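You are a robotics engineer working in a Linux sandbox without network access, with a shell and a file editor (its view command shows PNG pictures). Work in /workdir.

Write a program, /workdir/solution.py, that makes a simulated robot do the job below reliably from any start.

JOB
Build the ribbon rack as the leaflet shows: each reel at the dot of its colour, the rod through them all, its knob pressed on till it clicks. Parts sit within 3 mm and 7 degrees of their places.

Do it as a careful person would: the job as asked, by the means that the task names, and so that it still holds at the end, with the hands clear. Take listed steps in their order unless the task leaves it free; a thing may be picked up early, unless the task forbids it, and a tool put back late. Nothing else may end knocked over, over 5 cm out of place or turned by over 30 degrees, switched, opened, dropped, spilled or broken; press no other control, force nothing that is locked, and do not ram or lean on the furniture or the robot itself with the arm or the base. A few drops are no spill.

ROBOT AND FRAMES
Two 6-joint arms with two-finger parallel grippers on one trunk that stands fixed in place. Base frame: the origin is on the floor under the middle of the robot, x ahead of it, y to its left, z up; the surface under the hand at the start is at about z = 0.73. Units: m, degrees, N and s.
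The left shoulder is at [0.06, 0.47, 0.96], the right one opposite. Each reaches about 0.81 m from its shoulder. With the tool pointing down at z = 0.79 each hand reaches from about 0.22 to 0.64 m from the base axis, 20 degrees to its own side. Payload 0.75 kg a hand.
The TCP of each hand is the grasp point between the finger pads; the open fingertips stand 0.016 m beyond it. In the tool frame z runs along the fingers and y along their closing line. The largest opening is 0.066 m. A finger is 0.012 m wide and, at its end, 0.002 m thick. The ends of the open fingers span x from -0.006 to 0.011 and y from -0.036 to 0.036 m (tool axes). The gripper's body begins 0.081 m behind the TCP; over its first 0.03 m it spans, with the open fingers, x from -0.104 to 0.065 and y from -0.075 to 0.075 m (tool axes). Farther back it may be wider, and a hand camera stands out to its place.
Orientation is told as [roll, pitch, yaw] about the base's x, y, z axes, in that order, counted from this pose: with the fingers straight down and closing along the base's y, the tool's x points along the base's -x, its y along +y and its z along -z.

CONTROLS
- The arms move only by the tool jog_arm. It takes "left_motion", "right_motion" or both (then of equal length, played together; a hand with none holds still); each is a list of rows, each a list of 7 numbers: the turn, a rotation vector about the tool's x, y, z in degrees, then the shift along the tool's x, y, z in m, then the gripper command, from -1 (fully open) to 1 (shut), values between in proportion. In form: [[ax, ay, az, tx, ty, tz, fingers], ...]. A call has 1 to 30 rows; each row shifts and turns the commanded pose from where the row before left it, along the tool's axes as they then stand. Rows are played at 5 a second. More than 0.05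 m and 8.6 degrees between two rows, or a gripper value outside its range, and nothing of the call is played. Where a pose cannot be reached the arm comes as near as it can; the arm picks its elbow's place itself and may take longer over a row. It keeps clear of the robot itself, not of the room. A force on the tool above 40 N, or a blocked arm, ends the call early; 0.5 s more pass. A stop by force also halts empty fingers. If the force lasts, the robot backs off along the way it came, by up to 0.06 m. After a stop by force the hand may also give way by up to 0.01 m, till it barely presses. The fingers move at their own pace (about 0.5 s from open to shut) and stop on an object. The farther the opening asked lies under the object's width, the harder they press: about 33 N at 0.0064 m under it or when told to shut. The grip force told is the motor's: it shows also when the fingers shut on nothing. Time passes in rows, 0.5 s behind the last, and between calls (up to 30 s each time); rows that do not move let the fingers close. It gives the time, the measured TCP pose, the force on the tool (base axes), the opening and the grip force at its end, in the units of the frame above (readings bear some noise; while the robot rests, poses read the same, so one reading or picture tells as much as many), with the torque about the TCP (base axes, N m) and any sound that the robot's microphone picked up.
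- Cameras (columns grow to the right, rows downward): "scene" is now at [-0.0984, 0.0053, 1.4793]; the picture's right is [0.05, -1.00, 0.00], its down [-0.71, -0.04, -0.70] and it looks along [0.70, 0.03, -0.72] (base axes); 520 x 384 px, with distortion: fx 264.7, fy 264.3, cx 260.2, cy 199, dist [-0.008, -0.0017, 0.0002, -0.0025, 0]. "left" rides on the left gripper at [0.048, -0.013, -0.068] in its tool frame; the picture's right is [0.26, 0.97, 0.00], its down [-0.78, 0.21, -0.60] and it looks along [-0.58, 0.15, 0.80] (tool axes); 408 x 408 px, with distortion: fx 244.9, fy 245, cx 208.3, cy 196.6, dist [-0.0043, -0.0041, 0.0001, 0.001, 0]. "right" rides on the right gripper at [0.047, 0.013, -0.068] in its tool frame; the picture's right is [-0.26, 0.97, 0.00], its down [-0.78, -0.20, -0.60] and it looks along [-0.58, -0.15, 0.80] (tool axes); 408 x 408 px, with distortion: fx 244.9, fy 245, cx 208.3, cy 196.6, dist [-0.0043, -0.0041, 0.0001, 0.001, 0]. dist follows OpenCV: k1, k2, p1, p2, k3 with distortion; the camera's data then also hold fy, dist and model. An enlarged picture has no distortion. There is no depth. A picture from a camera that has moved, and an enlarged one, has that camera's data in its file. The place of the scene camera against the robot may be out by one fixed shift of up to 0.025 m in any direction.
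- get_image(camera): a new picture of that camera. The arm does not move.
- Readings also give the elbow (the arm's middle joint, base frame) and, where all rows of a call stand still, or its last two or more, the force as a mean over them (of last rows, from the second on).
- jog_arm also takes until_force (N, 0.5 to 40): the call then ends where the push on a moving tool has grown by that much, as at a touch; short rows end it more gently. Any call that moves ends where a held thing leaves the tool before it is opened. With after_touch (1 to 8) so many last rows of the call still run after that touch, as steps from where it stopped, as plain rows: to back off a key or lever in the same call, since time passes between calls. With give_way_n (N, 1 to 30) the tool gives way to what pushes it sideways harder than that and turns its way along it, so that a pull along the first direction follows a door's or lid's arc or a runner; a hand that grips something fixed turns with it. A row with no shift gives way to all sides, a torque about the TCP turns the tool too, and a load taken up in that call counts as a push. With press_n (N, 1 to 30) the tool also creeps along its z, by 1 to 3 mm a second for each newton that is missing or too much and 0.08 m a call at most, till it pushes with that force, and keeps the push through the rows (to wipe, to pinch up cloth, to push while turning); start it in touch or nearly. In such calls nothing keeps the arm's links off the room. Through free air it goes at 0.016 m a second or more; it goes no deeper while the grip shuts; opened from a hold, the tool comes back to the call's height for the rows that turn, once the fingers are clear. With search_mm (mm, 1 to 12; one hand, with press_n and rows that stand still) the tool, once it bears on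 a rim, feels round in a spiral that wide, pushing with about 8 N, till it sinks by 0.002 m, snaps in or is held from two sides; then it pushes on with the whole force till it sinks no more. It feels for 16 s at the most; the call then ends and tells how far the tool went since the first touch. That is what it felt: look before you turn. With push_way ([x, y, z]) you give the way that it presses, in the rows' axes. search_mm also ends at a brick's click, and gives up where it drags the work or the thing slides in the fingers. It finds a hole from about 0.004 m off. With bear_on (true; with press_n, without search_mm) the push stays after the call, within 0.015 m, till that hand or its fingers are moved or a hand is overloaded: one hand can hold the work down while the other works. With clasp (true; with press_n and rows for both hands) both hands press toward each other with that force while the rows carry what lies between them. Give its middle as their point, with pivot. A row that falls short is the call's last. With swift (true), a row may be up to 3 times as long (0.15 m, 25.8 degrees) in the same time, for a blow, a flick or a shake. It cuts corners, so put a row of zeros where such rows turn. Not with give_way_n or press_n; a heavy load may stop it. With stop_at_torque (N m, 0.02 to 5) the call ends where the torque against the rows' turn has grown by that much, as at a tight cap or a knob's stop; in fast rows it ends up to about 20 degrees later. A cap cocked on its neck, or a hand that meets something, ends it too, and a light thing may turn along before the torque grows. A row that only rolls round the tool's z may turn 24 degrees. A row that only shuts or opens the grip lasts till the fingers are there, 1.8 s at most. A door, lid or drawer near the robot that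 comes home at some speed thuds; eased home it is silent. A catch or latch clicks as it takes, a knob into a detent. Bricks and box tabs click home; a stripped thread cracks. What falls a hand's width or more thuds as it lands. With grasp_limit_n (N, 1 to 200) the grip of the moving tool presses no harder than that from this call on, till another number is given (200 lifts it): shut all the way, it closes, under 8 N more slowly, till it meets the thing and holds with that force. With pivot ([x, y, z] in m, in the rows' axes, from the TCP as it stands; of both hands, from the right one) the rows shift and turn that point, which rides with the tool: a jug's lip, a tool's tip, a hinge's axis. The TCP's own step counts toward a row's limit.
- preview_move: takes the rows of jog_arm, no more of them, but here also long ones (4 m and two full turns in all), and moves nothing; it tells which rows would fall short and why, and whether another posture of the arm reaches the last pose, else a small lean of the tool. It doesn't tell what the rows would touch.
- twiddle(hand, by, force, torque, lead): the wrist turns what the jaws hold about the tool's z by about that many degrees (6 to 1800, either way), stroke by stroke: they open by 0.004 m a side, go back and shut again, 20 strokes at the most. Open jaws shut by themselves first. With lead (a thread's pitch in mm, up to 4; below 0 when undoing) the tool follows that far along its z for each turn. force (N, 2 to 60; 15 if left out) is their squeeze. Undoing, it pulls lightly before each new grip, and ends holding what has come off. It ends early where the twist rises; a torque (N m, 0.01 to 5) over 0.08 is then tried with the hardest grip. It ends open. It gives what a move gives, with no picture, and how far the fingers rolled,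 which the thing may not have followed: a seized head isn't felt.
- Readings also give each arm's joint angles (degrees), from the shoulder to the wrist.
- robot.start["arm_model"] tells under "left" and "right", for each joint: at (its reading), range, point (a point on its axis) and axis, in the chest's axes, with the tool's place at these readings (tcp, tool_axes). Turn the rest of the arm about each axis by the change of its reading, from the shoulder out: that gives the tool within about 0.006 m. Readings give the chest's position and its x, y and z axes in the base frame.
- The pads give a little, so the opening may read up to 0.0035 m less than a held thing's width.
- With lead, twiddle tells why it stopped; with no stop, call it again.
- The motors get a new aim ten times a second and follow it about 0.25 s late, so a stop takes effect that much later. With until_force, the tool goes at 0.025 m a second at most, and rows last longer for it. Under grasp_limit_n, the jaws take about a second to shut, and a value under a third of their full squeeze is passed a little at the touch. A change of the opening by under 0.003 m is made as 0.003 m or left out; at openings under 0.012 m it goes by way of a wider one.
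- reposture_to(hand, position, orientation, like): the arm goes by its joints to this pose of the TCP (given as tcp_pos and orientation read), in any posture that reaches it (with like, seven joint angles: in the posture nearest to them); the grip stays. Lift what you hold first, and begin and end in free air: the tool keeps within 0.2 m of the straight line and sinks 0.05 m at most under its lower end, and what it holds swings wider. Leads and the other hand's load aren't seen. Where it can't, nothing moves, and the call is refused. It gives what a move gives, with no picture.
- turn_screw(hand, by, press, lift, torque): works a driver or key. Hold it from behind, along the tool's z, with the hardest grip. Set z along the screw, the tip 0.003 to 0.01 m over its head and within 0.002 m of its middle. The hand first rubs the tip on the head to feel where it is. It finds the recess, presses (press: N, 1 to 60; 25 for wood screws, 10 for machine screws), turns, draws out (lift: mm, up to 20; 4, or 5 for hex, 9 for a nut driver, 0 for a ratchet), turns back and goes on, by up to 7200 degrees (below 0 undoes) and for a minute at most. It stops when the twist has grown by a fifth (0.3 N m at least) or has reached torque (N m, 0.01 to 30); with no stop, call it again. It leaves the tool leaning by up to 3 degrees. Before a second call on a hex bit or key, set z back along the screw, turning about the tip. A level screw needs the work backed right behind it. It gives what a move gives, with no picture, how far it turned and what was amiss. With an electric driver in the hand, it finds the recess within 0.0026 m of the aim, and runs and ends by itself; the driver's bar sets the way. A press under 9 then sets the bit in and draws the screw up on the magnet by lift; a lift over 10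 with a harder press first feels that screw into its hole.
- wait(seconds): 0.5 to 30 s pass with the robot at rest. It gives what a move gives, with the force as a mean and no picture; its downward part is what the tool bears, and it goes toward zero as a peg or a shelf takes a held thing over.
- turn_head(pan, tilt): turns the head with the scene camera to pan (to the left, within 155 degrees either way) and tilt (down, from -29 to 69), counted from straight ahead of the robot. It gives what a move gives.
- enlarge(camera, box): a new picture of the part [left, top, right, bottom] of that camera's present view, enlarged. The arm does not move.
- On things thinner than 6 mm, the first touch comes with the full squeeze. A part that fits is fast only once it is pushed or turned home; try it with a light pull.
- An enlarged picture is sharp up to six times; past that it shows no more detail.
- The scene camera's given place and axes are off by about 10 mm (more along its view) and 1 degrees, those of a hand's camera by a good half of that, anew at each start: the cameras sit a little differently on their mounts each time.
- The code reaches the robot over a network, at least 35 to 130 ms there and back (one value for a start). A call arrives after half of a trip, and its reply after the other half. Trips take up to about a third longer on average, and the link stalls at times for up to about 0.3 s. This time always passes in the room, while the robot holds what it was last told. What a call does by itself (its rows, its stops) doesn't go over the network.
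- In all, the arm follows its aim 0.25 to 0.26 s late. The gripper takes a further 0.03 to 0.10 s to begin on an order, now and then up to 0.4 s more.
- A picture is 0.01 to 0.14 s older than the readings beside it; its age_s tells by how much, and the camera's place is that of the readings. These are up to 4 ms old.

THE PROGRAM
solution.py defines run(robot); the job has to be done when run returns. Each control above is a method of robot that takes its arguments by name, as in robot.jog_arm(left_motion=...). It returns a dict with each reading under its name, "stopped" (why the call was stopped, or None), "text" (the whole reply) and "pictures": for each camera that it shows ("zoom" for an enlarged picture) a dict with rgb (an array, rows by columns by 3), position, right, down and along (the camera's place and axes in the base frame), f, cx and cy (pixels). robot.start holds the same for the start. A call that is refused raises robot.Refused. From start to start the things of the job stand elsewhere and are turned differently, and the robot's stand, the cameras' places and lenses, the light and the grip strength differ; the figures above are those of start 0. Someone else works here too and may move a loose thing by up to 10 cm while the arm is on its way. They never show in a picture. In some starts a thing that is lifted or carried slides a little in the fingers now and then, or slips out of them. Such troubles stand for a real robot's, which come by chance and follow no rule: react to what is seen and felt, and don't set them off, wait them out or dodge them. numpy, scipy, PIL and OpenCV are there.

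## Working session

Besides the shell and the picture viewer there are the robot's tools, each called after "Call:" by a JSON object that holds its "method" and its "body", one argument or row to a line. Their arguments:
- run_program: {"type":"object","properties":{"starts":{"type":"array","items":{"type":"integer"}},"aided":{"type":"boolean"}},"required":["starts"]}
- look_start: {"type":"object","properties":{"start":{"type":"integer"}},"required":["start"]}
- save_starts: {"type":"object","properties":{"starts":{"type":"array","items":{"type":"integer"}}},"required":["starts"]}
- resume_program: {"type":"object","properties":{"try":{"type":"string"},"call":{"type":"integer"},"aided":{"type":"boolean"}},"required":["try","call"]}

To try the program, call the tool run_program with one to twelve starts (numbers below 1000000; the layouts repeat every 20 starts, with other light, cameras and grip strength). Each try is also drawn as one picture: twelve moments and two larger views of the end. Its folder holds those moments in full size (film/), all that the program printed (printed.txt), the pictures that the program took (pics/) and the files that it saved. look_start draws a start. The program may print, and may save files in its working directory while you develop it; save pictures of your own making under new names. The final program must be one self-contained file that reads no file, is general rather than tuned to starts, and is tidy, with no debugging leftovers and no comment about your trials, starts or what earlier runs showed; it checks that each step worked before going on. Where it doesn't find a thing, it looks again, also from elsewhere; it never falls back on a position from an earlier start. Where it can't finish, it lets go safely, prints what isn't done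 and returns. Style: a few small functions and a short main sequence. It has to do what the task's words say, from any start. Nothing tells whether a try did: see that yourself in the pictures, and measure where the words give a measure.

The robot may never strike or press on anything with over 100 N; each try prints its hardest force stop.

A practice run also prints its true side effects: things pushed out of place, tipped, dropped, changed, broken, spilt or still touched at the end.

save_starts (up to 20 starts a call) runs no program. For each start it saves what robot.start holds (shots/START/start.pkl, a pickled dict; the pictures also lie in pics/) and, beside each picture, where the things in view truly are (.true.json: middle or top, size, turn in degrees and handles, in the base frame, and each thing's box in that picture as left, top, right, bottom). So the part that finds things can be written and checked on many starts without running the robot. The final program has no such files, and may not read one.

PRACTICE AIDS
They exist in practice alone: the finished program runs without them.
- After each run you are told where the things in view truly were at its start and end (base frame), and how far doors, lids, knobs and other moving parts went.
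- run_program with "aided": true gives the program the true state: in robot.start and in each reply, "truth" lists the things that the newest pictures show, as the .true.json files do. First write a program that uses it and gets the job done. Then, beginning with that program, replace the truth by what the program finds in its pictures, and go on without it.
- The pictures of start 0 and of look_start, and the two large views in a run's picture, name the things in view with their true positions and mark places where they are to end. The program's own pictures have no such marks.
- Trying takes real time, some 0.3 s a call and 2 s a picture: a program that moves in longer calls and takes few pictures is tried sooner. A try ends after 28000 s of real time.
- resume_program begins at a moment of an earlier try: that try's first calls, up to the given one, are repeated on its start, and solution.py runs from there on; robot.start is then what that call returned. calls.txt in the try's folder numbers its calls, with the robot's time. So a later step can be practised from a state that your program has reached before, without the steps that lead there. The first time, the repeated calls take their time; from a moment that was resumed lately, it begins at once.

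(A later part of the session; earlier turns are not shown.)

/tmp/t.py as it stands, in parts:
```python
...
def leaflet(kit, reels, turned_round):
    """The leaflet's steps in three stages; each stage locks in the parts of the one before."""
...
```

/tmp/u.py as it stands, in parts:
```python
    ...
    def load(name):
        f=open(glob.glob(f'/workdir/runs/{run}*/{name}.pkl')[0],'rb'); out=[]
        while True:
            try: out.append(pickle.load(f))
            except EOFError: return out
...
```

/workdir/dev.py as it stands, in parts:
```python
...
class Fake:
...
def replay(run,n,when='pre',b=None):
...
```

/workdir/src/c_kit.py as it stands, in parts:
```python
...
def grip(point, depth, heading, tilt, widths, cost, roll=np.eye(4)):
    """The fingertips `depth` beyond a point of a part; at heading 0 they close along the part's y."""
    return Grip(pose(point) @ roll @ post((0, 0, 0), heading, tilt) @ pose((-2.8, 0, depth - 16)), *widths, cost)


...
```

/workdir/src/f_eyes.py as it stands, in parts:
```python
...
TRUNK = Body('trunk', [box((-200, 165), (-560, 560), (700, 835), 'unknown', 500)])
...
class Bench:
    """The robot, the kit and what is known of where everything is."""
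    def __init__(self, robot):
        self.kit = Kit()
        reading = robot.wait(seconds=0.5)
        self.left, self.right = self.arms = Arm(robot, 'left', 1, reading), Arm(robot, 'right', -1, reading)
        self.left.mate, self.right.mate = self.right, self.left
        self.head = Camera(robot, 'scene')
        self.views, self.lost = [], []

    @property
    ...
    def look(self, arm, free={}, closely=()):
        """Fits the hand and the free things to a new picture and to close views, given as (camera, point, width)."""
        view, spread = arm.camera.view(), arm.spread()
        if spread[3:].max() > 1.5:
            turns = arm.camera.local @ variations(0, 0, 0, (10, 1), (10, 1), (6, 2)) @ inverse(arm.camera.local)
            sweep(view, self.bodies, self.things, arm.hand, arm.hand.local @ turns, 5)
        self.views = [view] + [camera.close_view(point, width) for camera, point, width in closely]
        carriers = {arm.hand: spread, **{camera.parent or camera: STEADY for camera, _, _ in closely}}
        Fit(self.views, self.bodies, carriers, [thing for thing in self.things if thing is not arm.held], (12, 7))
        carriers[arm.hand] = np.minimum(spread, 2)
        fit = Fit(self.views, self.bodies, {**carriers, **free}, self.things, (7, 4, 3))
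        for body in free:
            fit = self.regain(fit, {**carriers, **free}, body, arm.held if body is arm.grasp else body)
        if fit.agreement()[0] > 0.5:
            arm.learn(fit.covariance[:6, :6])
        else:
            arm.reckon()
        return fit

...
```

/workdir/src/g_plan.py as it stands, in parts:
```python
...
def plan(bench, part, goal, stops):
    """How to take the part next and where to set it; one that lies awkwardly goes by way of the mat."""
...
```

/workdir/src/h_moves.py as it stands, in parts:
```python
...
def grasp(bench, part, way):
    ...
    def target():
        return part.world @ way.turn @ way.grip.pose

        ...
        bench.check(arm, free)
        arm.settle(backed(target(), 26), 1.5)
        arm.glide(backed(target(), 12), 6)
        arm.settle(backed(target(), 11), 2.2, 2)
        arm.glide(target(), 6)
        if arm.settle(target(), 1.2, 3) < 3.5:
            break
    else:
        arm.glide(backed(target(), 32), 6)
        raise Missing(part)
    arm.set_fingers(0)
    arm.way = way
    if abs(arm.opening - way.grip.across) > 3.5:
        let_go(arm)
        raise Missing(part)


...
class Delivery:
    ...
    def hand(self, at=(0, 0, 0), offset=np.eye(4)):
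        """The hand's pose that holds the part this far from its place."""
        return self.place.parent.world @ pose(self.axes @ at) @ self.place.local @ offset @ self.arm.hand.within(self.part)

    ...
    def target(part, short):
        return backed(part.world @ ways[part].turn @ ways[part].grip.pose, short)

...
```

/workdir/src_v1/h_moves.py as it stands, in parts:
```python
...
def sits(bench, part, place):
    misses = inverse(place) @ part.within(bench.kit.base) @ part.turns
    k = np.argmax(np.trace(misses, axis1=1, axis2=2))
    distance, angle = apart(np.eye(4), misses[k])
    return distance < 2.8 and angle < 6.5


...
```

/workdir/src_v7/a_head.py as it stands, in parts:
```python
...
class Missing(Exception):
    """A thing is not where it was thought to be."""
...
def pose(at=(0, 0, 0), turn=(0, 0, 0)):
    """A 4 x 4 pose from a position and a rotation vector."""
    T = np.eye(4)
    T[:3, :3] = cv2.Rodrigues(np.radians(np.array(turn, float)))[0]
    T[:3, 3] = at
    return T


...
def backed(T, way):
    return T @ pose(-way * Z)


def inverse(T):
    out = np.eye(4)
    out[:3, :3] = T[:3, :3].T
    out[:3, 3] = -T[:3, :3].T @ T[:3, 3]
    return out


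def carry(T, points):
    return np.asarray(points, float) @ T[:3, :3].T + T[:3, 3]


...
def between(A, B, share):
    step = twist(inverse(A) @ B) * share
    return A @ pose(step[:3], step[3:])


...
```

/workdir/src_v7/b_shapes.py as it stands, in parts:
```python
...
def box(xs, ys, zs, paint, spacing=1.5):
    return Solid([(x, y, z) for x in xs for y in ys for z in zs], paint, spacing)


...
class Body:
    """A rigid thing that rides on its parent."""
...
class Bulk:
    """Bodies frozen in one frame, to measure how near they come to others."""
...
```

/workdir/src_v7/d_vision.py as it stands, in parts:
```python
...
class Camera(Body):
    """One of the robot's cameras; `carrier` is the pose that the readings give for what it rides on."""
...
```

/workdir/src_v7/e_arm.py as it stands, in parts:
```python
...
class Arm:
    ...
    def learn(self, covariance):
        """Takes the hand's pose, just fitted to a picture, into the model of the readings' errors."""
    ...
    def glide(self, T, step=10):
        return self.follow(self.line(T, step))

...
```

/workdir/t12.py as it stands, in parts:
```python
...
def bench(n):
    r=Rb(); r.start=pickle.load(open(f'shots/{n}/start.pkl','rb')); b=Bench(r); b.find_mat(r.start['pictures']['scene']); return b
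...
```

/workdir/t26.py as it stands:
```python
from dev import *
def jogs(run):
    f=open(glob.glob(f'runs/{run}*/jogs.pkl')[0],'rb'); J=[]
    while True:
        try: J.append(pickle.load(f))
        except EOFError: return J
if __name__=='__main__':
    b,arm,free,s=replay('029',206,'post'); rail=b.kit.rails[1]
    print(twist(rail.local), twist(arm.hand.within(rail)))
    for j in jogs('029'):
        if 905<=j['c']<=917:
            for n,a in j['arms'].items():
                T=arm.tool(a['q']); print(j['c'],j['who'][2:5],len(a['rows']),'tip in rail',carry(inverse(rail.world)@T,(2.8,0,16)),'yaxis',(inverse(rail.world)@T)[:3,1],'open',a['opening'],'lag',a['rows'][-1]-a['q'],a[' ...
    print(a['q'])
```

View /workdir/pics/ends_055.png

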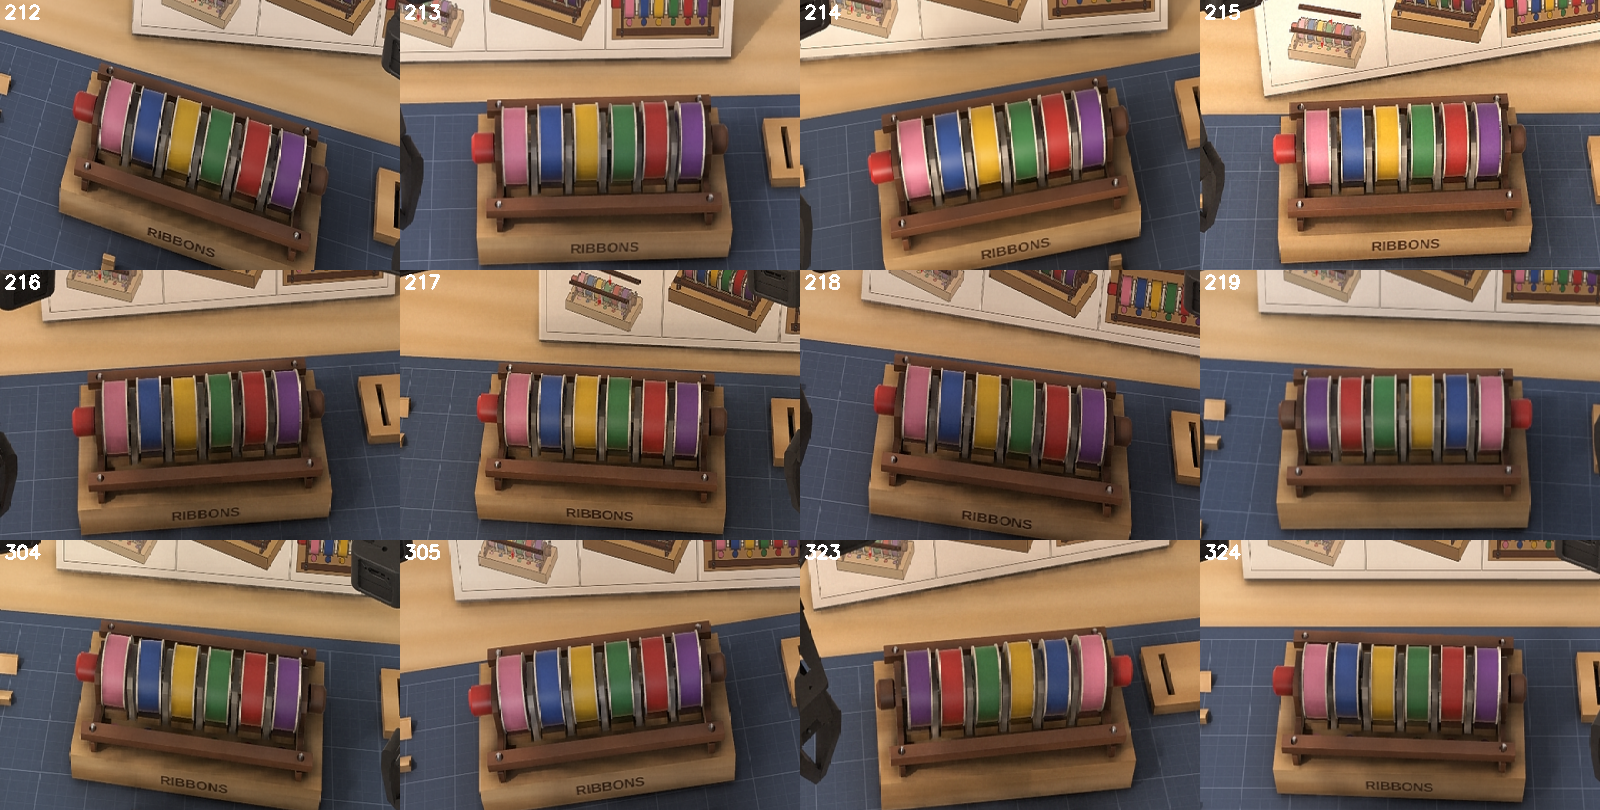

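```bash
cd /workdir && awk '/c7[6-9][0-9] |c8[0-9][0-9] |c1[01][0-9][0-9] /' runs/055_start304/log.txt | grep -v '^  s.* locate_part' | cut -c1-190 | sed -n '12,100p'
```

```text
  s182 c800 grasp r 0.86 | hand 0.2/0.1 | rail 0.7/0.4 (0.97 118) | base 0.3/0.0 (1.00 22)
  s183 c809 grasp r 0.86 | hand 0.4/0.0 | rail 0.1/0.2 (0.94 116) | base 0.0/0.0 (0.95 21)
  s184 c816 grasp r 0.87 | hand 0.2/0.1 | rail 0.4/0.2 (0.94 117) | base 0.0/0.0 (1.00 20)
!! grasp c825 1741s Missing rail
locate_part c838 1787s rail mat [-141.7    0.1   10.7    0.0   -0.4   -0.0] world middle [269.2  14.4 749.7]
plan c838 1787s rail cost 4.0 right tilt 14 across 12 at [ -0.0 -40.9  14.0] -> base [-50.0   0.0  48.0   0.0   0.0   0.0]
  s189 c841 grasp l 0.87 | hand 1.0/0.2 | base 0.2/0.1 (0.98 147)
  s190 c842 grasp r 0.87 | hand 1.3/0.2 | rail 0.2/0.3 (0.96 110) | base 0.1/0.0 (0.92 59)
  s191 c844 grasp r 0.85 | hand 0.5/0.2 | rail 0.1/0.2 (0.97 116) | base 0.1/0.0 (1.00 24)
  s192 c852 grasp r 0.84 | hand 0.2/0.1 | rail 0.3/0.1 (0.93 120) | base 0.0/0.0 (1.00 19)
  s193 c865 grasp r 0.84 | hand 0.5/0.1 | rail 0.1/0.2 (0.91 115) | base 0.0/0.0 (1.00 21)
!! grasp c874 1828s Missing rail
locate_part c887 1864s rail mat [-141.8    0.1   10.8    0.0   -0.1    0.0] world middle [269.1  14.5 749.8]
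plan c887 1864s rail cost 4.0 right tilt 14 across 12 at [ -0.0 -40.9  14.0] -> base [-50.0   0.0  48.0   0.0   0.0   0.0]
  s198 c890 grasp l 0.85 | hand 1.1/0.2 | base 0.3/0.1 (0.99 145)
  s199 c891 grasp r 0.86 | hand 1.8/0.2 | rail 0.3/0.4 (0.94 112) | base 0.3/0.1 (0.89 61)
  s200 c893 grasp r 0.85 | hand 0.4/0.1 | rail 0.1/0.2 (0.95 110) | base 0.1/0.0 (1.00 20)
  s219 c1002 grasp r 0.86 | hand 0.5/0.1 | rail 0.4/0.1 (0.94 88) | base 0.0/0.0 (1.00 19)
  s220 c1016 grasp r 0.84 | hand 0.2/0.1 | rail 0.0/0.0 (0.95 85) | base 0.0/0.0 (1.00 20)
!! grasp c1027 2033s Missing rail
locate_part c1040 2064s rail mat [-141.8    0.2   10.9    0.0    0.0   -0.0] world middle [269.1  14.5 749.9]
plan c1040 2064s rail cost 3.9 right tilt 14 across 12 at [ -0.0 -40.9  14.0] -> base [-50.0   0.0  48.0   0.0   0.0   0.0]
  s225 c1043 grasp l 0.87 | hand 1.1/0.2 | base 0.3/0.1 (0.97 151)
  s226 c1044 grasp r 0.85 | hand 1.0/0.3 | rail 0.4/0.4 (0.94 113) | base 0.3/0.1 (0.88 56)
  s227 c1046 grasp r 0.87 | hand 0.4/0.1 | rail 0.5/0.4 (0.97 117) | base 0.2/0.1 (1.00 23)
  s228 c1054 grasp r 0.86 | hand 0.3/0.0 | rail 0.8/0.4 (0.98 115) | base 0.0/0.0 (1.00 19)
  s229 c1068 grasp r 0.84 | hand 0.2/0.0 | rail 0.3/0.3 (0.93 121) | base 0.0/0.0 (1.00 20)
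!! grasp c1079 2103s Missing rail
locate_part c1092 2133s rail mat [-141.7    0.1   10.8    0.0  179.9    0.0] world middle [269.2  14.4 749.8]
plan c1092 2133s rail cost 4.2 left tilt 0 across 12 at [  0.0 -75.2  13.0] -> base [-50.0   0.0  48.0   0.0   0.0   0.0]
  s234 c1095 grasp r 0.81 | hand 0.5/0.2 | base 0.6/0.1 (0.92 146)
  s235 c1096 grasp l 0.90 | hand 0.6/0.2 | rail 0.3/0.2 (0.89 92) | base 0.4/0.1 (1.00 31)
  s236 c1098 grasp l 0.93 | hand 0.5/0.1 | rail 0.1/0.1 (0.90 113) | base 0.0/0.0 (0.00 0)
grasp c1104 2151s rail open 10.9 grip err [ 0.5 -0.3  0.0  0.1  0.2 -0.2]
  s237 c1105 take l 0.97 | hand 0.5/0.5 | rail 0.4/0.5 (1.00 50) | base 0.0/0.0 (0.00 0)
  s238 c1111 attempt l 0.80 | hand 0.4/0.1 | grasp 1.3/0.7 (0.93 271) | base 0.2/0.0 (0.96 425) miss [-2.2 -0.2 55.4 -0.1  1.0  0.5]
  s239 c1116 lower_rail l 0.82 | hand 0.3/0.2 | grasp 0.2/0.5 (0.74 407) | base 0.0/0.0 (0.95 620) miss [-0.3  0.9 20.9  0.2  0.0  0.1]
  s240 c1126 lower_rail l 0.82 | hand 0.1/0.1 | grasp 0.3/0.1 (0.75 431) | base 0.0/0.0 (0.97 585) miss [-0.5  0.4 14.3 -0.1 -0.1 -0.2]
  s241 c1132 lower_rail l 0.85 | hand 0.4/0.1 | grasp 0.4/0.2 (0.84 347) | base 0.0/0.0 (0.96 552) miss [-0.6  0.0 -0.0 -0.0  0.1  0.1]
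  s242 c1136 put l 0.67 | hand 0.6/0.2 | rail 0.2/0.1 (0.56 213) | base 0.2/0.0 (0.96 303)
put c1136 2208s [('rail', array([-0.4, -0.0, -0.0,  0.0,  0.0, -0.0]))] base [52.2 13.5 -2.6]
  s243 c1141 inspect r 0.85 | hand 0.6/0.2 | base 0.2/0.0 (0.91 108)
  s244 c1144 inspect l 0.87 | hand 0.9/0.1 | base 0.1/0.0 (0.93 472) | knob 2.1/0.0 (0.98 52) | rail 1.0/0.1 (0.91 129) | rail 0.3/0.2 (0.86 337)
inspect c1144 2219s ok
work c1144 2219s ok
END c1146 2222s
```

```bash
cd /workdir && cat t54.py; python3 t54.py 055_start304 184 815 826; grep TEXT runs/055_start304/log.txt | tail -5 | cut -c1-250; python3 - <<'EOF'
from t26 import *
for j in jogs('055_start304'):
    if 815<=j['c']<=826:
        for n,a in j['arms'].items(): print(j['c'],n,'q',a['q'].round(1),'aim-q',(a['rows'][-1]-a['q']).round(1))
EOF
```

```text
from t26 import *
run,n,c0,c1=sys.argv[1],*map(int,sys.argv[2:5])
b,arm,free,s=replay(run,n,'post'); base=b.kit.base
print('errors',arm.errors, 'base',twist(base.world))
for j in jogs(run):
    if c0<=j['c']<=c1:
        for nm,a in j['arms'].items():
            ar=b.left if nm=='left' else b.right
            T=inverse(base.world)@ar.tool(a['q']); print(j['c'],nm[0],j['who'][2:4],len(a['rows']),'tip',carry(T,(2.8,0,16)).round(1),'z',T[:3,2].round(2),'x',T[:3,0].round(2),'open %.1f'%a['opening'],'q',a['q'].round(1),'lag',(a['rows'][-1]-a['q']).round(1),a['force'])
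errors [-0.24 -0.03 -0.17  1.    0.56  2.68 30.06 10.78 -0.6  -0.48] base [463.16  24.78 739.    -0.     0.    -3.6 ]
815 r ['glide', 'grasp'] 4 tip [-193.7  -66.9   30.7] z [-0.01  0.26 -0.97] x [ 0.05 -0.96 -0.26] open 27.7 q [ 65.5  30.1 104.5  10.   31.6 -35.9] lag [-0.4 -1.5  1.  -0.8 -0.3  0.8] [0.9, 2.1, -1.6]
817 r ['glide', 'settle'] 2 tip [-192.   -67.5   31.2] z [ 0.    0.26 -0.96] x [ 0.05 -0.96 -0.26] open 27.7 q [ 65.5  29.8 105.    9.5  30.8 -35.5] lag [-0.2 -0.9  0.2 -0.6  0.5  0.8] [0.6, 2.1, -0.8]
818 r ['glide', 'settle'] 2 tip [-192.4  -68.1   31.6] z [ 0.    0.26 -0.97] x [ 0.05 -0.96 -0.26] open 27.7 q [ 65.5  29.8 104.9   9.4  31.4 -35.3] lag [ 0.1 -0.9 -0.4 -0.5  0.2  0.6] [0.2, 0.0, -2.1]
819 r ['glide', 'grasp'] 4 tip [-194.1  -63.9   17.8] z [-0.    0.25 -0.97] x [ 0.05 -0.97 -0.25] open 27.7 q [ 66.   32.2 103.7   9.2  30.4 -34.8] lag [ 0.   0.4 -0.1  0.2 -0.6 -0.2] [-1.1, -2.4, 1.7]
820 r ['glide', 'settle'] 2 tip [-192.1  -63.7   17.4] z [ 0.    0.26 -0.97] x [ 0.04 -0.96 -0.26] open 27.7 q [ 65.7  32.2 104.1   9.5  29.6 -35. ] lag [-0.3 -0.5  0.4  0.   0.1 -0.4] [0.6, 1.5, -1.2]
821 r ['glide', 'grasp'] 3 tip [-192.   -62.    12.9] z [ 0.    0.26 -0.96] x [ 0.05 -0.96 -0.26] open 27.7 q [ 65.7  33.  103.8  10.1  29.1 -35.7] lag [ 0.4  1.6 -0.8 -0.3 -0.4  0.1] [-1.3, -1.7, 1.2]
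822 r ['glide', 'settle'] 2 tip [-192.   -61.7   13. ] z [ 0.    0.26 -0.96] x [ 0.05 -0.96 -0.26] open 27.7 q [ 65.7  33.  103.7  10.1  29.1 -35.7] lag [ 0.4  1.6 -0.8 -0.5 -0.4  0.4] [-1.0, -1.9, 0.5]
823 r ['glide', 'settle'] 2 tip [-192.   -61.6   13. ] z [ 0.    0.26 -0.96] x [ 0.05 -0.96 -0.26] open 27.7 q [ 65.7  33.  103.7  10.1  29.1 -35.7] lag [ 0.4  1.5 -0.7 -0.5 -0.5  0.4] [-1.6, -2.0, 0.6]
824 r ['glide', 'settle'] 2 tip [-191.9  -61.5   13.1] z [ 0.    0.26 -0.96] x [ 0.05 -0.96 -0.26] open 27.7 q [ 65.7  33.  103.6  10.1  29.1 -35.7] lag [ 0.4  1.5 -0.7 -0.5 -0.5  0.4] [-1.1, -0.9, 0.9]
825 r ['glide', 'grasp'] 6 tip [-191.2  -69.9   34.6] z [ 0.    0.26 -0.97] x [ 0.05 -0.96 -0.26] open 27.7 q [ 65.3  29.2 105.2   8.9  31.6 -35.3] lag [-0.2 -1.2  0.3 -0.1  0.6  0.7] [0.9, 2.8, -1.3]
826 r ['glide', 'lift'] 5 tip [-190.8  -70.4   49.1] z [ 0.    0.25 -0.97] x [ 0.06 -0.97 -0.25] open 27.7 q [ 65.3  27.4 104.7   8.1  34.1 -34.5] lag [-0.2 -1.  -0.3  0.1 -0.   0.1] [-0.3, -0.4, -1.4]
   TEXT 1066 right hand out of reach, approached as far as the arm can: row 1 (row 1: the arm would meet the robot's body; short by 0.008 m and 0.0 degrees)
   TEXT 1075 right hand out of reach, approached as far as the arm can: row 2 (row 2: the arm would meet the robot's body; short by 0.003 m and 0.0 degrees)
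   TEXT 1076 right hand out of reach, approached as far as the arm can: row 1 (row 1: the arm would meet the robot's body; short by 0.006 m and 0.0 degrees)
   TEXT 1077 right hand out of reach, approached as far as the arm can: row 1 (row 1: the arm would meet the robot's body; short by 0.007 m and 0.0 degrees)
   TEXT 1078 right hand out of reach, approached as far as the arm can: row 1 (row 1: the arm would meet the robot's body; short by 0.007 m and 0.0 degrees)
815 right q [ 65.5  30.1 104.5  10.   31.6 -35.9] aim-q [-0.4 -1.5  1.  -0.8 -0.3  0.8]
817 right q [ 65.5  29.8 105.    9.5  30.8 -35.5] aim-q [-0.2 -0.9  0.2 -0.6  0.5  0.8]
818 right q [ 65.5  29.8 104.9   9.4  31.4 -35.3] aim-q [ 0.1 -0.9 -0.4 -0.5  0.2  0.6]
819 right q [ 66.   32.2 103.7   9.2  30.4 -34.8] aim-q [ 0.   0.4 -0.1  0.2 -0.6 -0.2]
820 right q [ 65.7  32.2 104.1   9.5  29.6 -35. ] aim-q [-0.3 -0.5  0.4  0.   0.1 -0.4]
821 right q [ 65.7  33.  103.8  10.1  29.1 -35.7] aim-q [ 0.4  1.6 -0.8 -0.3 -0.4  0.1]
822 right q [ 65.7  33.  103.7  10.1  29.1 -35.7] aim-q [ 0.4  1.6 -0.8 -0.5 -0.4  0.4]
823 right q [ 65.7  33.  103.7  10.1  29.1 -35.7] aim-q [ 0.4  1.5 -0.7 -0.5 -0.5  0.4]
824 right q [ 65.7  33.  103.6  10.1  29.1 -35.7] aim-q [ 0.4  1.5 -0.7 -0.5 -0.5  0.4]
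825 right q [ 65.3  29.2 105.2   8.9  31.6 -35.3] aim-q [-0.2 -1.2  0.3 -0.1  0.6  0.7]
826 right q [ 65.3  27.4 104.7   8.1  34.1 -34.5] aim-q [-0.2 -1.  -0.3  0.1 -0.   0.1]
```

```bash
cd /workdir && sed -n 1,32p runs/055_start215/log.txt | cut -c1-200; cat t53.py; grep -c "robot's body" runs/05[05]*/log.txt | grep -v ':0'
```

```text
find_mat c5 18s True [473.2 -43.7   1.2]
find_base c6 24s True [83.0 48.4  2.4]
calibrate c11 31s True [ 47.0  -5.3 -59.6]
  s001 c13 survey l 0.94 | hand 9.2/4.0
  s002 c15 survey l 0.92 | hand 1.2/0.2
  s003 c17 survey l 0.97 | hand 0.8/0.0
calibrate c22 53s True [ 52.7  10.8 -77.3]
  s004 c24 survey r 0.98 | hand 10.2/2.7
  s005 c26 survey r 0.87 | hand 1.0/0.4
  s006 c28 survey r 0.97 | hand 1.4/0.1
find_base c29 66s True [83.1 48.3  2.4]
  s007 c32 colour_costs l 0.97 | hand 1.0/0.2 | base 0.2/0.0 (0.99 109)
colour_costs c32 72s re0.17/0.70 pi0.15/0.67 ye0.21/0.63 bl0.15/0.70 pu0.10/0.70 gr0.13/0.70
  s008 c35 colour_costs l 0.91 | hand 1.7/0.2 | base 0.0/0.0 (0.94 516)
  s009 c38 colour_costs l 0.92 | hand 0.6/0.1 | base 0.0/0.0 (0.94 685)
colour_costs c38 86s pu0.07/0.70 ye0.58/0.07 re0.10/0.70 ye0.61/0.06 gr0.14/0.70 ye0.62/0.08 ye0.14/0.70 ye0.64/0.08 bl0.09/0.70 ye0.66/0.09 pi0.09/0.70 ye0.67/0.09
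match_reels c38 86s [4, 0, 5, 2, 3, 1] False
  s010 c41 grasp l 0.56 | hand 1.1/0.2 | base 1.5/0.1 (0.07 326)
!! grasp c41 96s Missing base
!! draw_base c41 96s Missing base
find_base c46 109s True [71.1 23.6  2.3]
plan c46 110s end cost 12.7 right tilt 42 across 6 at [-8.6  0.0 43.8] -> base [ 0.0 34.0 20.0  0.0  0.0  0.0]
  s011 c49 grasp l 0.93 | hand 0.4/0.1 | base 0.1/0.0 (1.00 231)
  s012 c50 grasp r 0.91 | hand 1.1/0.2 | end 0.2/0.3 (0.88 51) | base 0.5/0.1 (1.00 49)
  s013 c52 grasp r 0.84 | hand 0.2/0.1 | end 0.9/0.1 (0.72 92) | base 0.1/0.1 (1.00 19)
grasp c58 130s end open 5.0 grip err [-1.6  0.4  0.4 -0.3 -0.0  0.4]
  s014 c59 take r 0.83 | hand 0.2/0.0 | end 0.9/0.3 (0.65 81) | base 0.3/0.0 (1.00 11)
  s015 c65 attempt r 0.97 | hand 1.2/0.2 | grasp 0.3/0.4 (0.88 216) | base 0.1/0.1 (0.98 858) miss [-1.1 -3.8 60.9 -1.3  0.8 -0.2]
  s016 c68 lower_plate r 0.93 | hand 0.3/0.2 | grasp 0.2/0.3 (0.79 312) | base 0.2/0.0 (0.99 680) miss [ 2.5 -0.4 17.9  6.4 -6.9 -0.3]
  s017 c77 seated r 0.94 | hand 0.4/0.1 | grasp 0.2/0.5 (0.80 271) | base 0.1/0.0 (0.99 689) miss [ 0.4  0.1 -0.1  0.7 -0.1 -0.2]
  s018 c81 put r 0.94 | hand 0.3/0.1 | end 0.3/1.2 (0.79 276) | base 0.1/0.0 (1.00 775)
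put c81 182s [('end', array([ 0.3, -0.2, -0.2, -0.5, -0.0, -0.2]))] base [71.2 23.3  2.3]
from dev import *
import time
from multiprocessing import Pool
mats=pickle.load(open('mats.pkl','rb'))
def one(n):
    rev=n in (1,3,19)
    b=Bench(Fake(n)); kit=b.kit; kit.mat.local=mats[n][0]; kit.base.local=pose((56,8*np.sign(mats[n][1][1,3]),0)); t=time.time()
    reels=[kit.reels[k] for k in (4,0,5,2,3,1)]
    out='%d mat %s: '%(n,twist(kit.mat.local)[[0,1,5]].round(0)); tr=Bulk([TRUNK])
    for step in sum(leaflet(kit,reels[::-1] if rev else reels,rev),[]):
        part=step.part; out+=' '+part.name[:3]
        for _ in range(5):
            stops=[p for p in step.stops if not any(q.sits(p,8,180) for q in kit.parts if q is not part)]
            try: w=plan(b,part,step.goal,stops)
            except Stuck: out+='XXXX'; break
            H=part.world@w.turn@w.grip.pose; f,p=hand_bulks(w.grip.opening)
            g=min(min(x.gap(T,tr,30) for x in (f,p)) for T in (H,w.landing))
            out+='%s%.0f%s%s'%(w.arm.name[0].upper(),w.cost,'m'*(w.place.parent is kit.mat),'(T%.0f)'%g if g<22 else '')
            part.parent,part.local=w.place.parent,w.place.local
            if part.sits(step.goal): break
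    return out+' %.0fs'%(time.time()-t)
with Pool(4) as p:
    for o in p.imap(one,range(20)): print(o,flush=True)
runs/055_start304/log.txt:72
runs/055_start324/log.txt:6
```

```bash
cd /workdir && cat > t65.py <<'EOF'
from t26 import *
true={304:(.330,.002),324:(.330,.002),323:(.411,-.120),305:(.371,-.019),212:(.362,.023),213:(.419,-.052),214:(.376,-.058),215:(.419,-.054),216:(.372,-.041),217:(.381,.051),218:(.376,-.004),219:(.424,.054)}
for n,t in true.items():
    out=[]
    for shot in (12,150):
        b,_,_,s=replay('055_start%d'%n,shot,'post'); 
        for a,e in zip(b.arms,s['errors']): a.errors=e
        S=between(b.left.stand,b.right.stand,.5)
        out.append((carry(inverse(S)@b.kit.mat.world,(-50.4,-.5,16))[:2]-np.array(t)*1000).round(0))
    print(n,*out,'uncorrected',(carry(b.kit.mat.world,(-50.4,-.5,16))[:2]-np.array(t)*1000).round(0))
EOF
python3 t65.py; grep -n "TRUNK" src/*.py; sed -n 1,140p src/b_shapes.py
```

```text
304 [ 1. -1.] [-8. -4.] uncorrected [30. 10.]
324 [-2.  1.] [-9. -1.] uncorrected [-4. 11.]
323 [0. 0.] [-5. -7.] uncorrected [ -7. -15.]
305 [ 3. -2.] [-1.  2.] uncorrected [-5.  9.]
212 [4. 1.] [-1. -4.] uncorrected [-22. -11.]
213 [12.  3.] [12.  1.] uncorrected [17.  5.]
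214 [6. 1.] [-7.  9.] uncorrected [-4. 15.]
215 [5. 5.] [0. 0.] uncorrected [4. 9.]
216 [4. 2.] [2. 1.] uncorrected [-2.  3.]
217 [-2. -0.] [-5. -1.] uncorrected [-2.  6.]
218 [ 2. -6.] [-7.  0.] uncorrected [ 28. -17.]
219 [-2. -1.] [-3. -1.] uncorrected [-10.   7.]
src/f_eyes.py:3:TRUNK = Body('trunk', [box((-200, 165), (-560, 560), (700, 835), 'unknown', 500)])
src/f_eyes.py:30:        return Bulk([body for body in [TRUNK, self.kit.table] + self.things if body not in but])
src/f_eyes.py:35:        bodies, laid_out = [TRUNK, kit.table] + kit.things, [kit.mat, kit.holders] + kit.parts
src/g_plan.py:99:    hand, others = Bulk(moving, arm.hand.world), Bulk([b for b in bench.bodies + [TRUNK] if b not in moving + arm.limbs])
# ---------------------------------------------------------------- shapes

PAINTS = {
    'unknown': (128, 128, 128), 'hole': (128, 128, 128), 'dot': (128, 128, 128), 'mat': (69, 74, 87),
    'wood': (179, 137, 91), 'brown': (92, 60, 43), 'black': (45, 38, 34), 'slot': (55, 39, 23),
    'white': (172, 152, 132), 'steel': (178, 162, 149), 'red': (167, 58, 50), 'pink': (195, 114, 124),
    'yellow': (205, 156, 53), 'green': (76, 114, 69), 'blue': (66, 82, 130), 'purple': (114, 70, 117),
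}
PAINT_NAMES = list(PAINTS)
PAINT_LOGS = np.log(np.array(list(PAINTS.values())) + 25)
UNKNOWN, HOLE, DOT, MAT, WOOD, BROWN, BLACK = range(7)


class Solid:
    """A convex piece of one colour, with points along its edges."""

    def __init__(self, corners, paint, spacing=1.5):
        corners = np.array(corners, float)
        hull = ConvexHull(corners)
        self.paint = PAINT_NAMES.index(paint)
        self.corners = corners[hull.vertices]
        self.planes = hull.equations[np.unique(hull.equations.round(4) + 0.0, axis=0, return_index=True)[1]]
        self.middle = (corners.min(0) + corners.max(0)) / 2
        self.radius = np.linalg.norm(corners - self.middle, axis=1).max()
        edges = []
        for i, face in enumerate(hull.simplices):
            for k, j in enumerate(hull.neighbors[i]):
                first, second = hull.equations[i, :3], hull.equations[j, :3]
                if j < i or first @ second > 0.9999:
                    continue
                a, b = corners[np.delete(face, k)]
                length = np.linalg.norm(b - a)
                if length > 0.5:
                    n = int(np.ceil(length / spacing))
                    points = a + np.outer((np.arange(n) + 0.5) / n, b - a)
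                    edges.append(np.c_[points, np.tile(np.r_[(b - a) / length, first, second], (n, 1))])
        self.edges = np.vstack(edges)
        self.cloud = np.vstack([self.corners, self.edges[:, :3]])
        self.cloud = self.cloud[np.unique(np.floor(self.cloud / 4), axis=0, return_index=True)[1]]

    def hit(self, eye, rays):
        """Distances along the rays to the solid, and the faces that they meet."""
        slope = rays @ self.planes[:, :3].T
        with np.errstate(divide='ignore', invalid='ignore'):
            t = -(self.planes[:, :3] @ eye + self.planes[:, 3]) / slope
        entries = np.where(slope < 0, t, -np.inf)
        face = entries.argmax(1)
        near = entries[np.arange(len(rays)), face]
        far = np.where(slope >= 0, t, np.inf).min(1)
        return np.where((near < far) & (near > 0), near, np.inf), face


def box(xs, ys, zs, paint, spacing=1.5):
    return Solid([(x, y, z) for x in xs for y in ys for z in zs], paint, spacing)


def prism(outline, ys, paint):
    """An outline in x and z, drawn out along y."""
    return Solid([(x, y, z) for x, z in outline for y in ys], paint)


def lathe(profile, paint, axis='y', at=(0, 0, 0), sides=32):
    """A round piece from (place along the axis, radius) pairs."""
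    a = (np.arange(sides) + 0.5) * 2 * np.pi / sides
    grow = 2 / (1 + np.cos(np.pi / sides))
    points = np.vstack([np.c_[r * grow * np.cos(a), np.full(sides, s), r * grow * np.sin(a)] for s, r in profile])
    return Solid((points if axis == 'y' else points[:, [0, 2, 1]]) + at, paint)


class Body:
    """A rigid thing that rides on its parent."""

    def __init__(self, name, solids=(), parent=None, local=None):
        self.name, self.parent = name, parent
        self.local = np.eye(4) if local is None else local
        self.solids = list(solids)
        drawn = [s.edges for s in self.solids if s.paint != UNKNOWN]
        self.edges = np.vstack(drawn) if drawn else np.zeros((0, 12))
        self.middles = np.array([s.middle for s in self.solids]).reshape(-1, 3)
        self.radii = np.array([s.radius for s in self.solids])

    @property
    def world(self):
        return self.local if self.parent is None else self.parent.world @ self.local

    def within(self, other):
        return inverse(other.world) @ self.world

    def ride_on(self, parent):
        self.local, self.parent = self.within(parent), parent

    def rides_on(self, other):
        return self is other or (self.parent is not None and self.parent.rides_on(other))


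def cast(bodies, frame, rays):
    """Distance, paint, face normal and id of the solids that rays from a frame's origin meet."""
    rays = unit(rays)
    depth, normal = np.full(len(rays), np.inf), np.zeros((len(rays), 3))
    paint, owner = np.full(len(rays), UNKNOWN), np.zeros(len(rays), np.int64)
    for body in bodies:
        T = inverse(body.world) @ frame
        eye, local = T[:3, 3], rays @ T[:3, :3].T
        offsets = body.middles - eye
        grazing = (offsets ** 2).sum(1) - body.radii ** 2
        near = offsets @ local.T > np.where(grazing > 0, np.sqrt(np.abs(grazing)), -np.inf)[:, None]
        for solid, mask in zip(body.solids, near):
            which = np.flatnonzero(mask)
            if len(which):
                t, face = solid.hit(eye, local[which])
                closer = t < depth[which]
                which = which[closer]
                depth[which], paint[which], owner[which] = t[closer], solid.paint, id(solid)
                normal[which] = solid.planes[face[closer], :3] @ T[:3, :3]
    return depth, paint, normal, owner


class Bulk:
    """Bodies frozen in one frame, to measure how near they come to others."""

    def __init__(self, bodies, frame=np.eye(4)):
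        placed = [(inverse(frame) @ body.world, solid) for body in bodies for solid in body.solids]
        self.planes = [solid.planes @ inverse(T) for T, solid in placed]
        self.middles = np.array([carry(T, solid.middle) for T, solid in placed])
        self.radii = np.array([solid.radius for _, solid in placed])
        self.corners = np.vstack([carry(T, solid.corners[::len(solid.corners) // 24 + 1]) for T, solid in placed])
        self.cloud = np.vstack([carry(T, solid.cloud) for T, solid in placed])

    def distance(self, points, most):
        squares = (points ** 2).sum(1) - 2 * self.middles @ points.T + (self.middles ** 2).sum(1)[:, None]
        near = squares < (self.radii[:, None] + most) ** 2
        for k in np.flatnonzero(near.any(1)):
            most = min(most, (points[near[k]] @ self.planes[k][:, :3].T + self.planes[k][:, 3]).max(1).min())
        return most

    def gap(self, T, other, most=12):
        """The distance to the other bulk when this one's frame is at T, up to `most`."""
        return self.distance(carry(inverse(T), other.cloud), other.distance(carry(T, self.corners), most))
```

```bash
cd /workdir && python3 - <<'EOF'
def sub(p,a,b):
    s=open(p).read(); assert s.count(a)==1,(p,a,s.count(a)); open(p,'w').write(s.replace(a,b))
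sub('src/f_eyes.py',"""TRUNK = Body('trunk', [box((-200, 165), (-560, 560), (700, 835), 'unknown', 500)])

""","")
sub('src/f_eyes.py',"""        self.head = Camera(robot, 'scene')
""","""        self.head = Camera(robot, 'scene')
        self.trunk = Body('trunk', [box((-200, 165), (-560, 560), (700, 835), 'unknown', 500)])
""")
sub('src/f_eyes.py',"[TRUNK, self.kit.table]","[self.trunk, self.kit.table]")
sub('src/f_eyes.py',"[TRUNK, kit.table]","[self.trunk, kit.table]")
sub('src/f_eyes.py',"""            arm.learn(fit.covariance[:6, :6])
""","""            arm.learn(fit.covariance[:6, :6])
            self.trunk.local = between(self.left.stand, self.right.stand, 0.5)
""")
sub('src/g_plan.py',"""    hand, others = Bulk(moving, arm.hand.world), Bulk([b for b in bench.bodies + [TRUNK] if b not in moving + arm.limbs])
""","""    hand, others = Bulk(moving, arm.hand.world), Bulk([b for b in bench.bodies + [bench.trunk] if b not in moving + arm.limbs])
""")
sub('src/h_moves.py',"""    else:
        arm.glide(backed(target(), 32), 6)
        raise Missing(part)
""","""    else:
        arm.setbacks.append(target())
        arm.glide(backed(target(), 32), 6)
        raise Missing(part)
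""")
EOF
./build.sh; sed -i 's/tr=Bulk(\[TRUNK\])/tr=Bulk([b.trunk])/' t53.py; cat > t66.py <<'EOF'
from dev import *
mats=pickle.load(open('mats.pkl','rb'))
print(sorted((round(m[0][0,3]),n) for n,m in (mats.items() if hasattr(mats,'items') else enumerate(mats))))
for dx in (-10,-5,0,5,10,15,20):
    n=4; b=Bench(Fake(n)); kit=b.kit; kit.mat.local=mats[n][0].copy(); kit.mat.local[0,3]=380.4; kit.base.local=pose((56,8,0)); b.trunk.local=pose((dx,0,0))
    reels=[kit.reels[k] for k in (4,0,5,2,3,1)]; steps=sum(leaflet(kit,reels,False),[]); out='%d '%dx
    for step in steps:
        part=step.part
        if part.name in('divider','reel'): part.parent,part.local=step.goal.parent,step.goal.local; continue
        out+=' '+part.name
        for _ in range(5):
            try: w=plan(b,part,step.goal,[p for p in step.stops if not any(q.sits(p,8,180) for q in kit.parts if q is not part)])
            except Stuck: out+='XXXX'; break
            out+=' %s%.0f%s'%(w.arm.name[0].upper(),w.cost,'m'*(w.place.parent is kit.mat))
            if part.name=='rail': out+=str(w.grip.pose[:3,2].round(2))+str(w.grip.pose[1,3].round())
            part.parent,part.local=w.place.parent,w.place.local
            if part.sits(step.goal): break
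    print(out)
EOF
OMP_NUM_THREADS=1 python3 t66.py
```

```text
[(401, 4), (408, 16), (410, 2), (412, 1), (413, 10), (414, 7), (414, 12), (417, 18), (429, 14), (430, 6), (432, 5), (442, 17), (464, 11), (465, 8), (466, 3), (470, 9), (470, 15), (475, 0), (475, 13), (476, 19)]
-10  end R7 L3 end R5 rod R3 knob L5 rail R5[ 0.    0.26 -0.97]-41.0 rail L5[ 0.    0.26 -0.97]-1.0
-5  end R7 L3 end R5 rod R3 knob L5 rail R5[ 0.    0.26 -0.97]-41.0 rail R5[ 0.  0. -1.]-37.0
0  end R7 L3 end R5 rod R3 knob L5 rail R5[ 0.    0.26 -0.97]-41.0 rail R5[ 0.  0. -1.]-37.0
5  end R7 L3 end R5 rod R3 knob L5 rail R5[ 0.    0.26 -0.97]-41.0 rail R5[ 0.  0. -1.]-37.0
10  end R7 L3 end R5 rod R3 knob L5 rail R5[ 0.    0.26 -0.97]-41.0 rail R5[ 0.  0. -1.]-37.0
15  end R7 L3 end R5 rod R3 knob L6 rail R5[ 0.    0.26 -0.97]-41.0 rail R5[ 0.  0. -1.]-37.0
20  end R7 L3 end R5 rod R3 knob L7 rail R5[ 0.    0.26 -0.97]-41.0 rail R5[ 0.  0. -1.]-37.0
```

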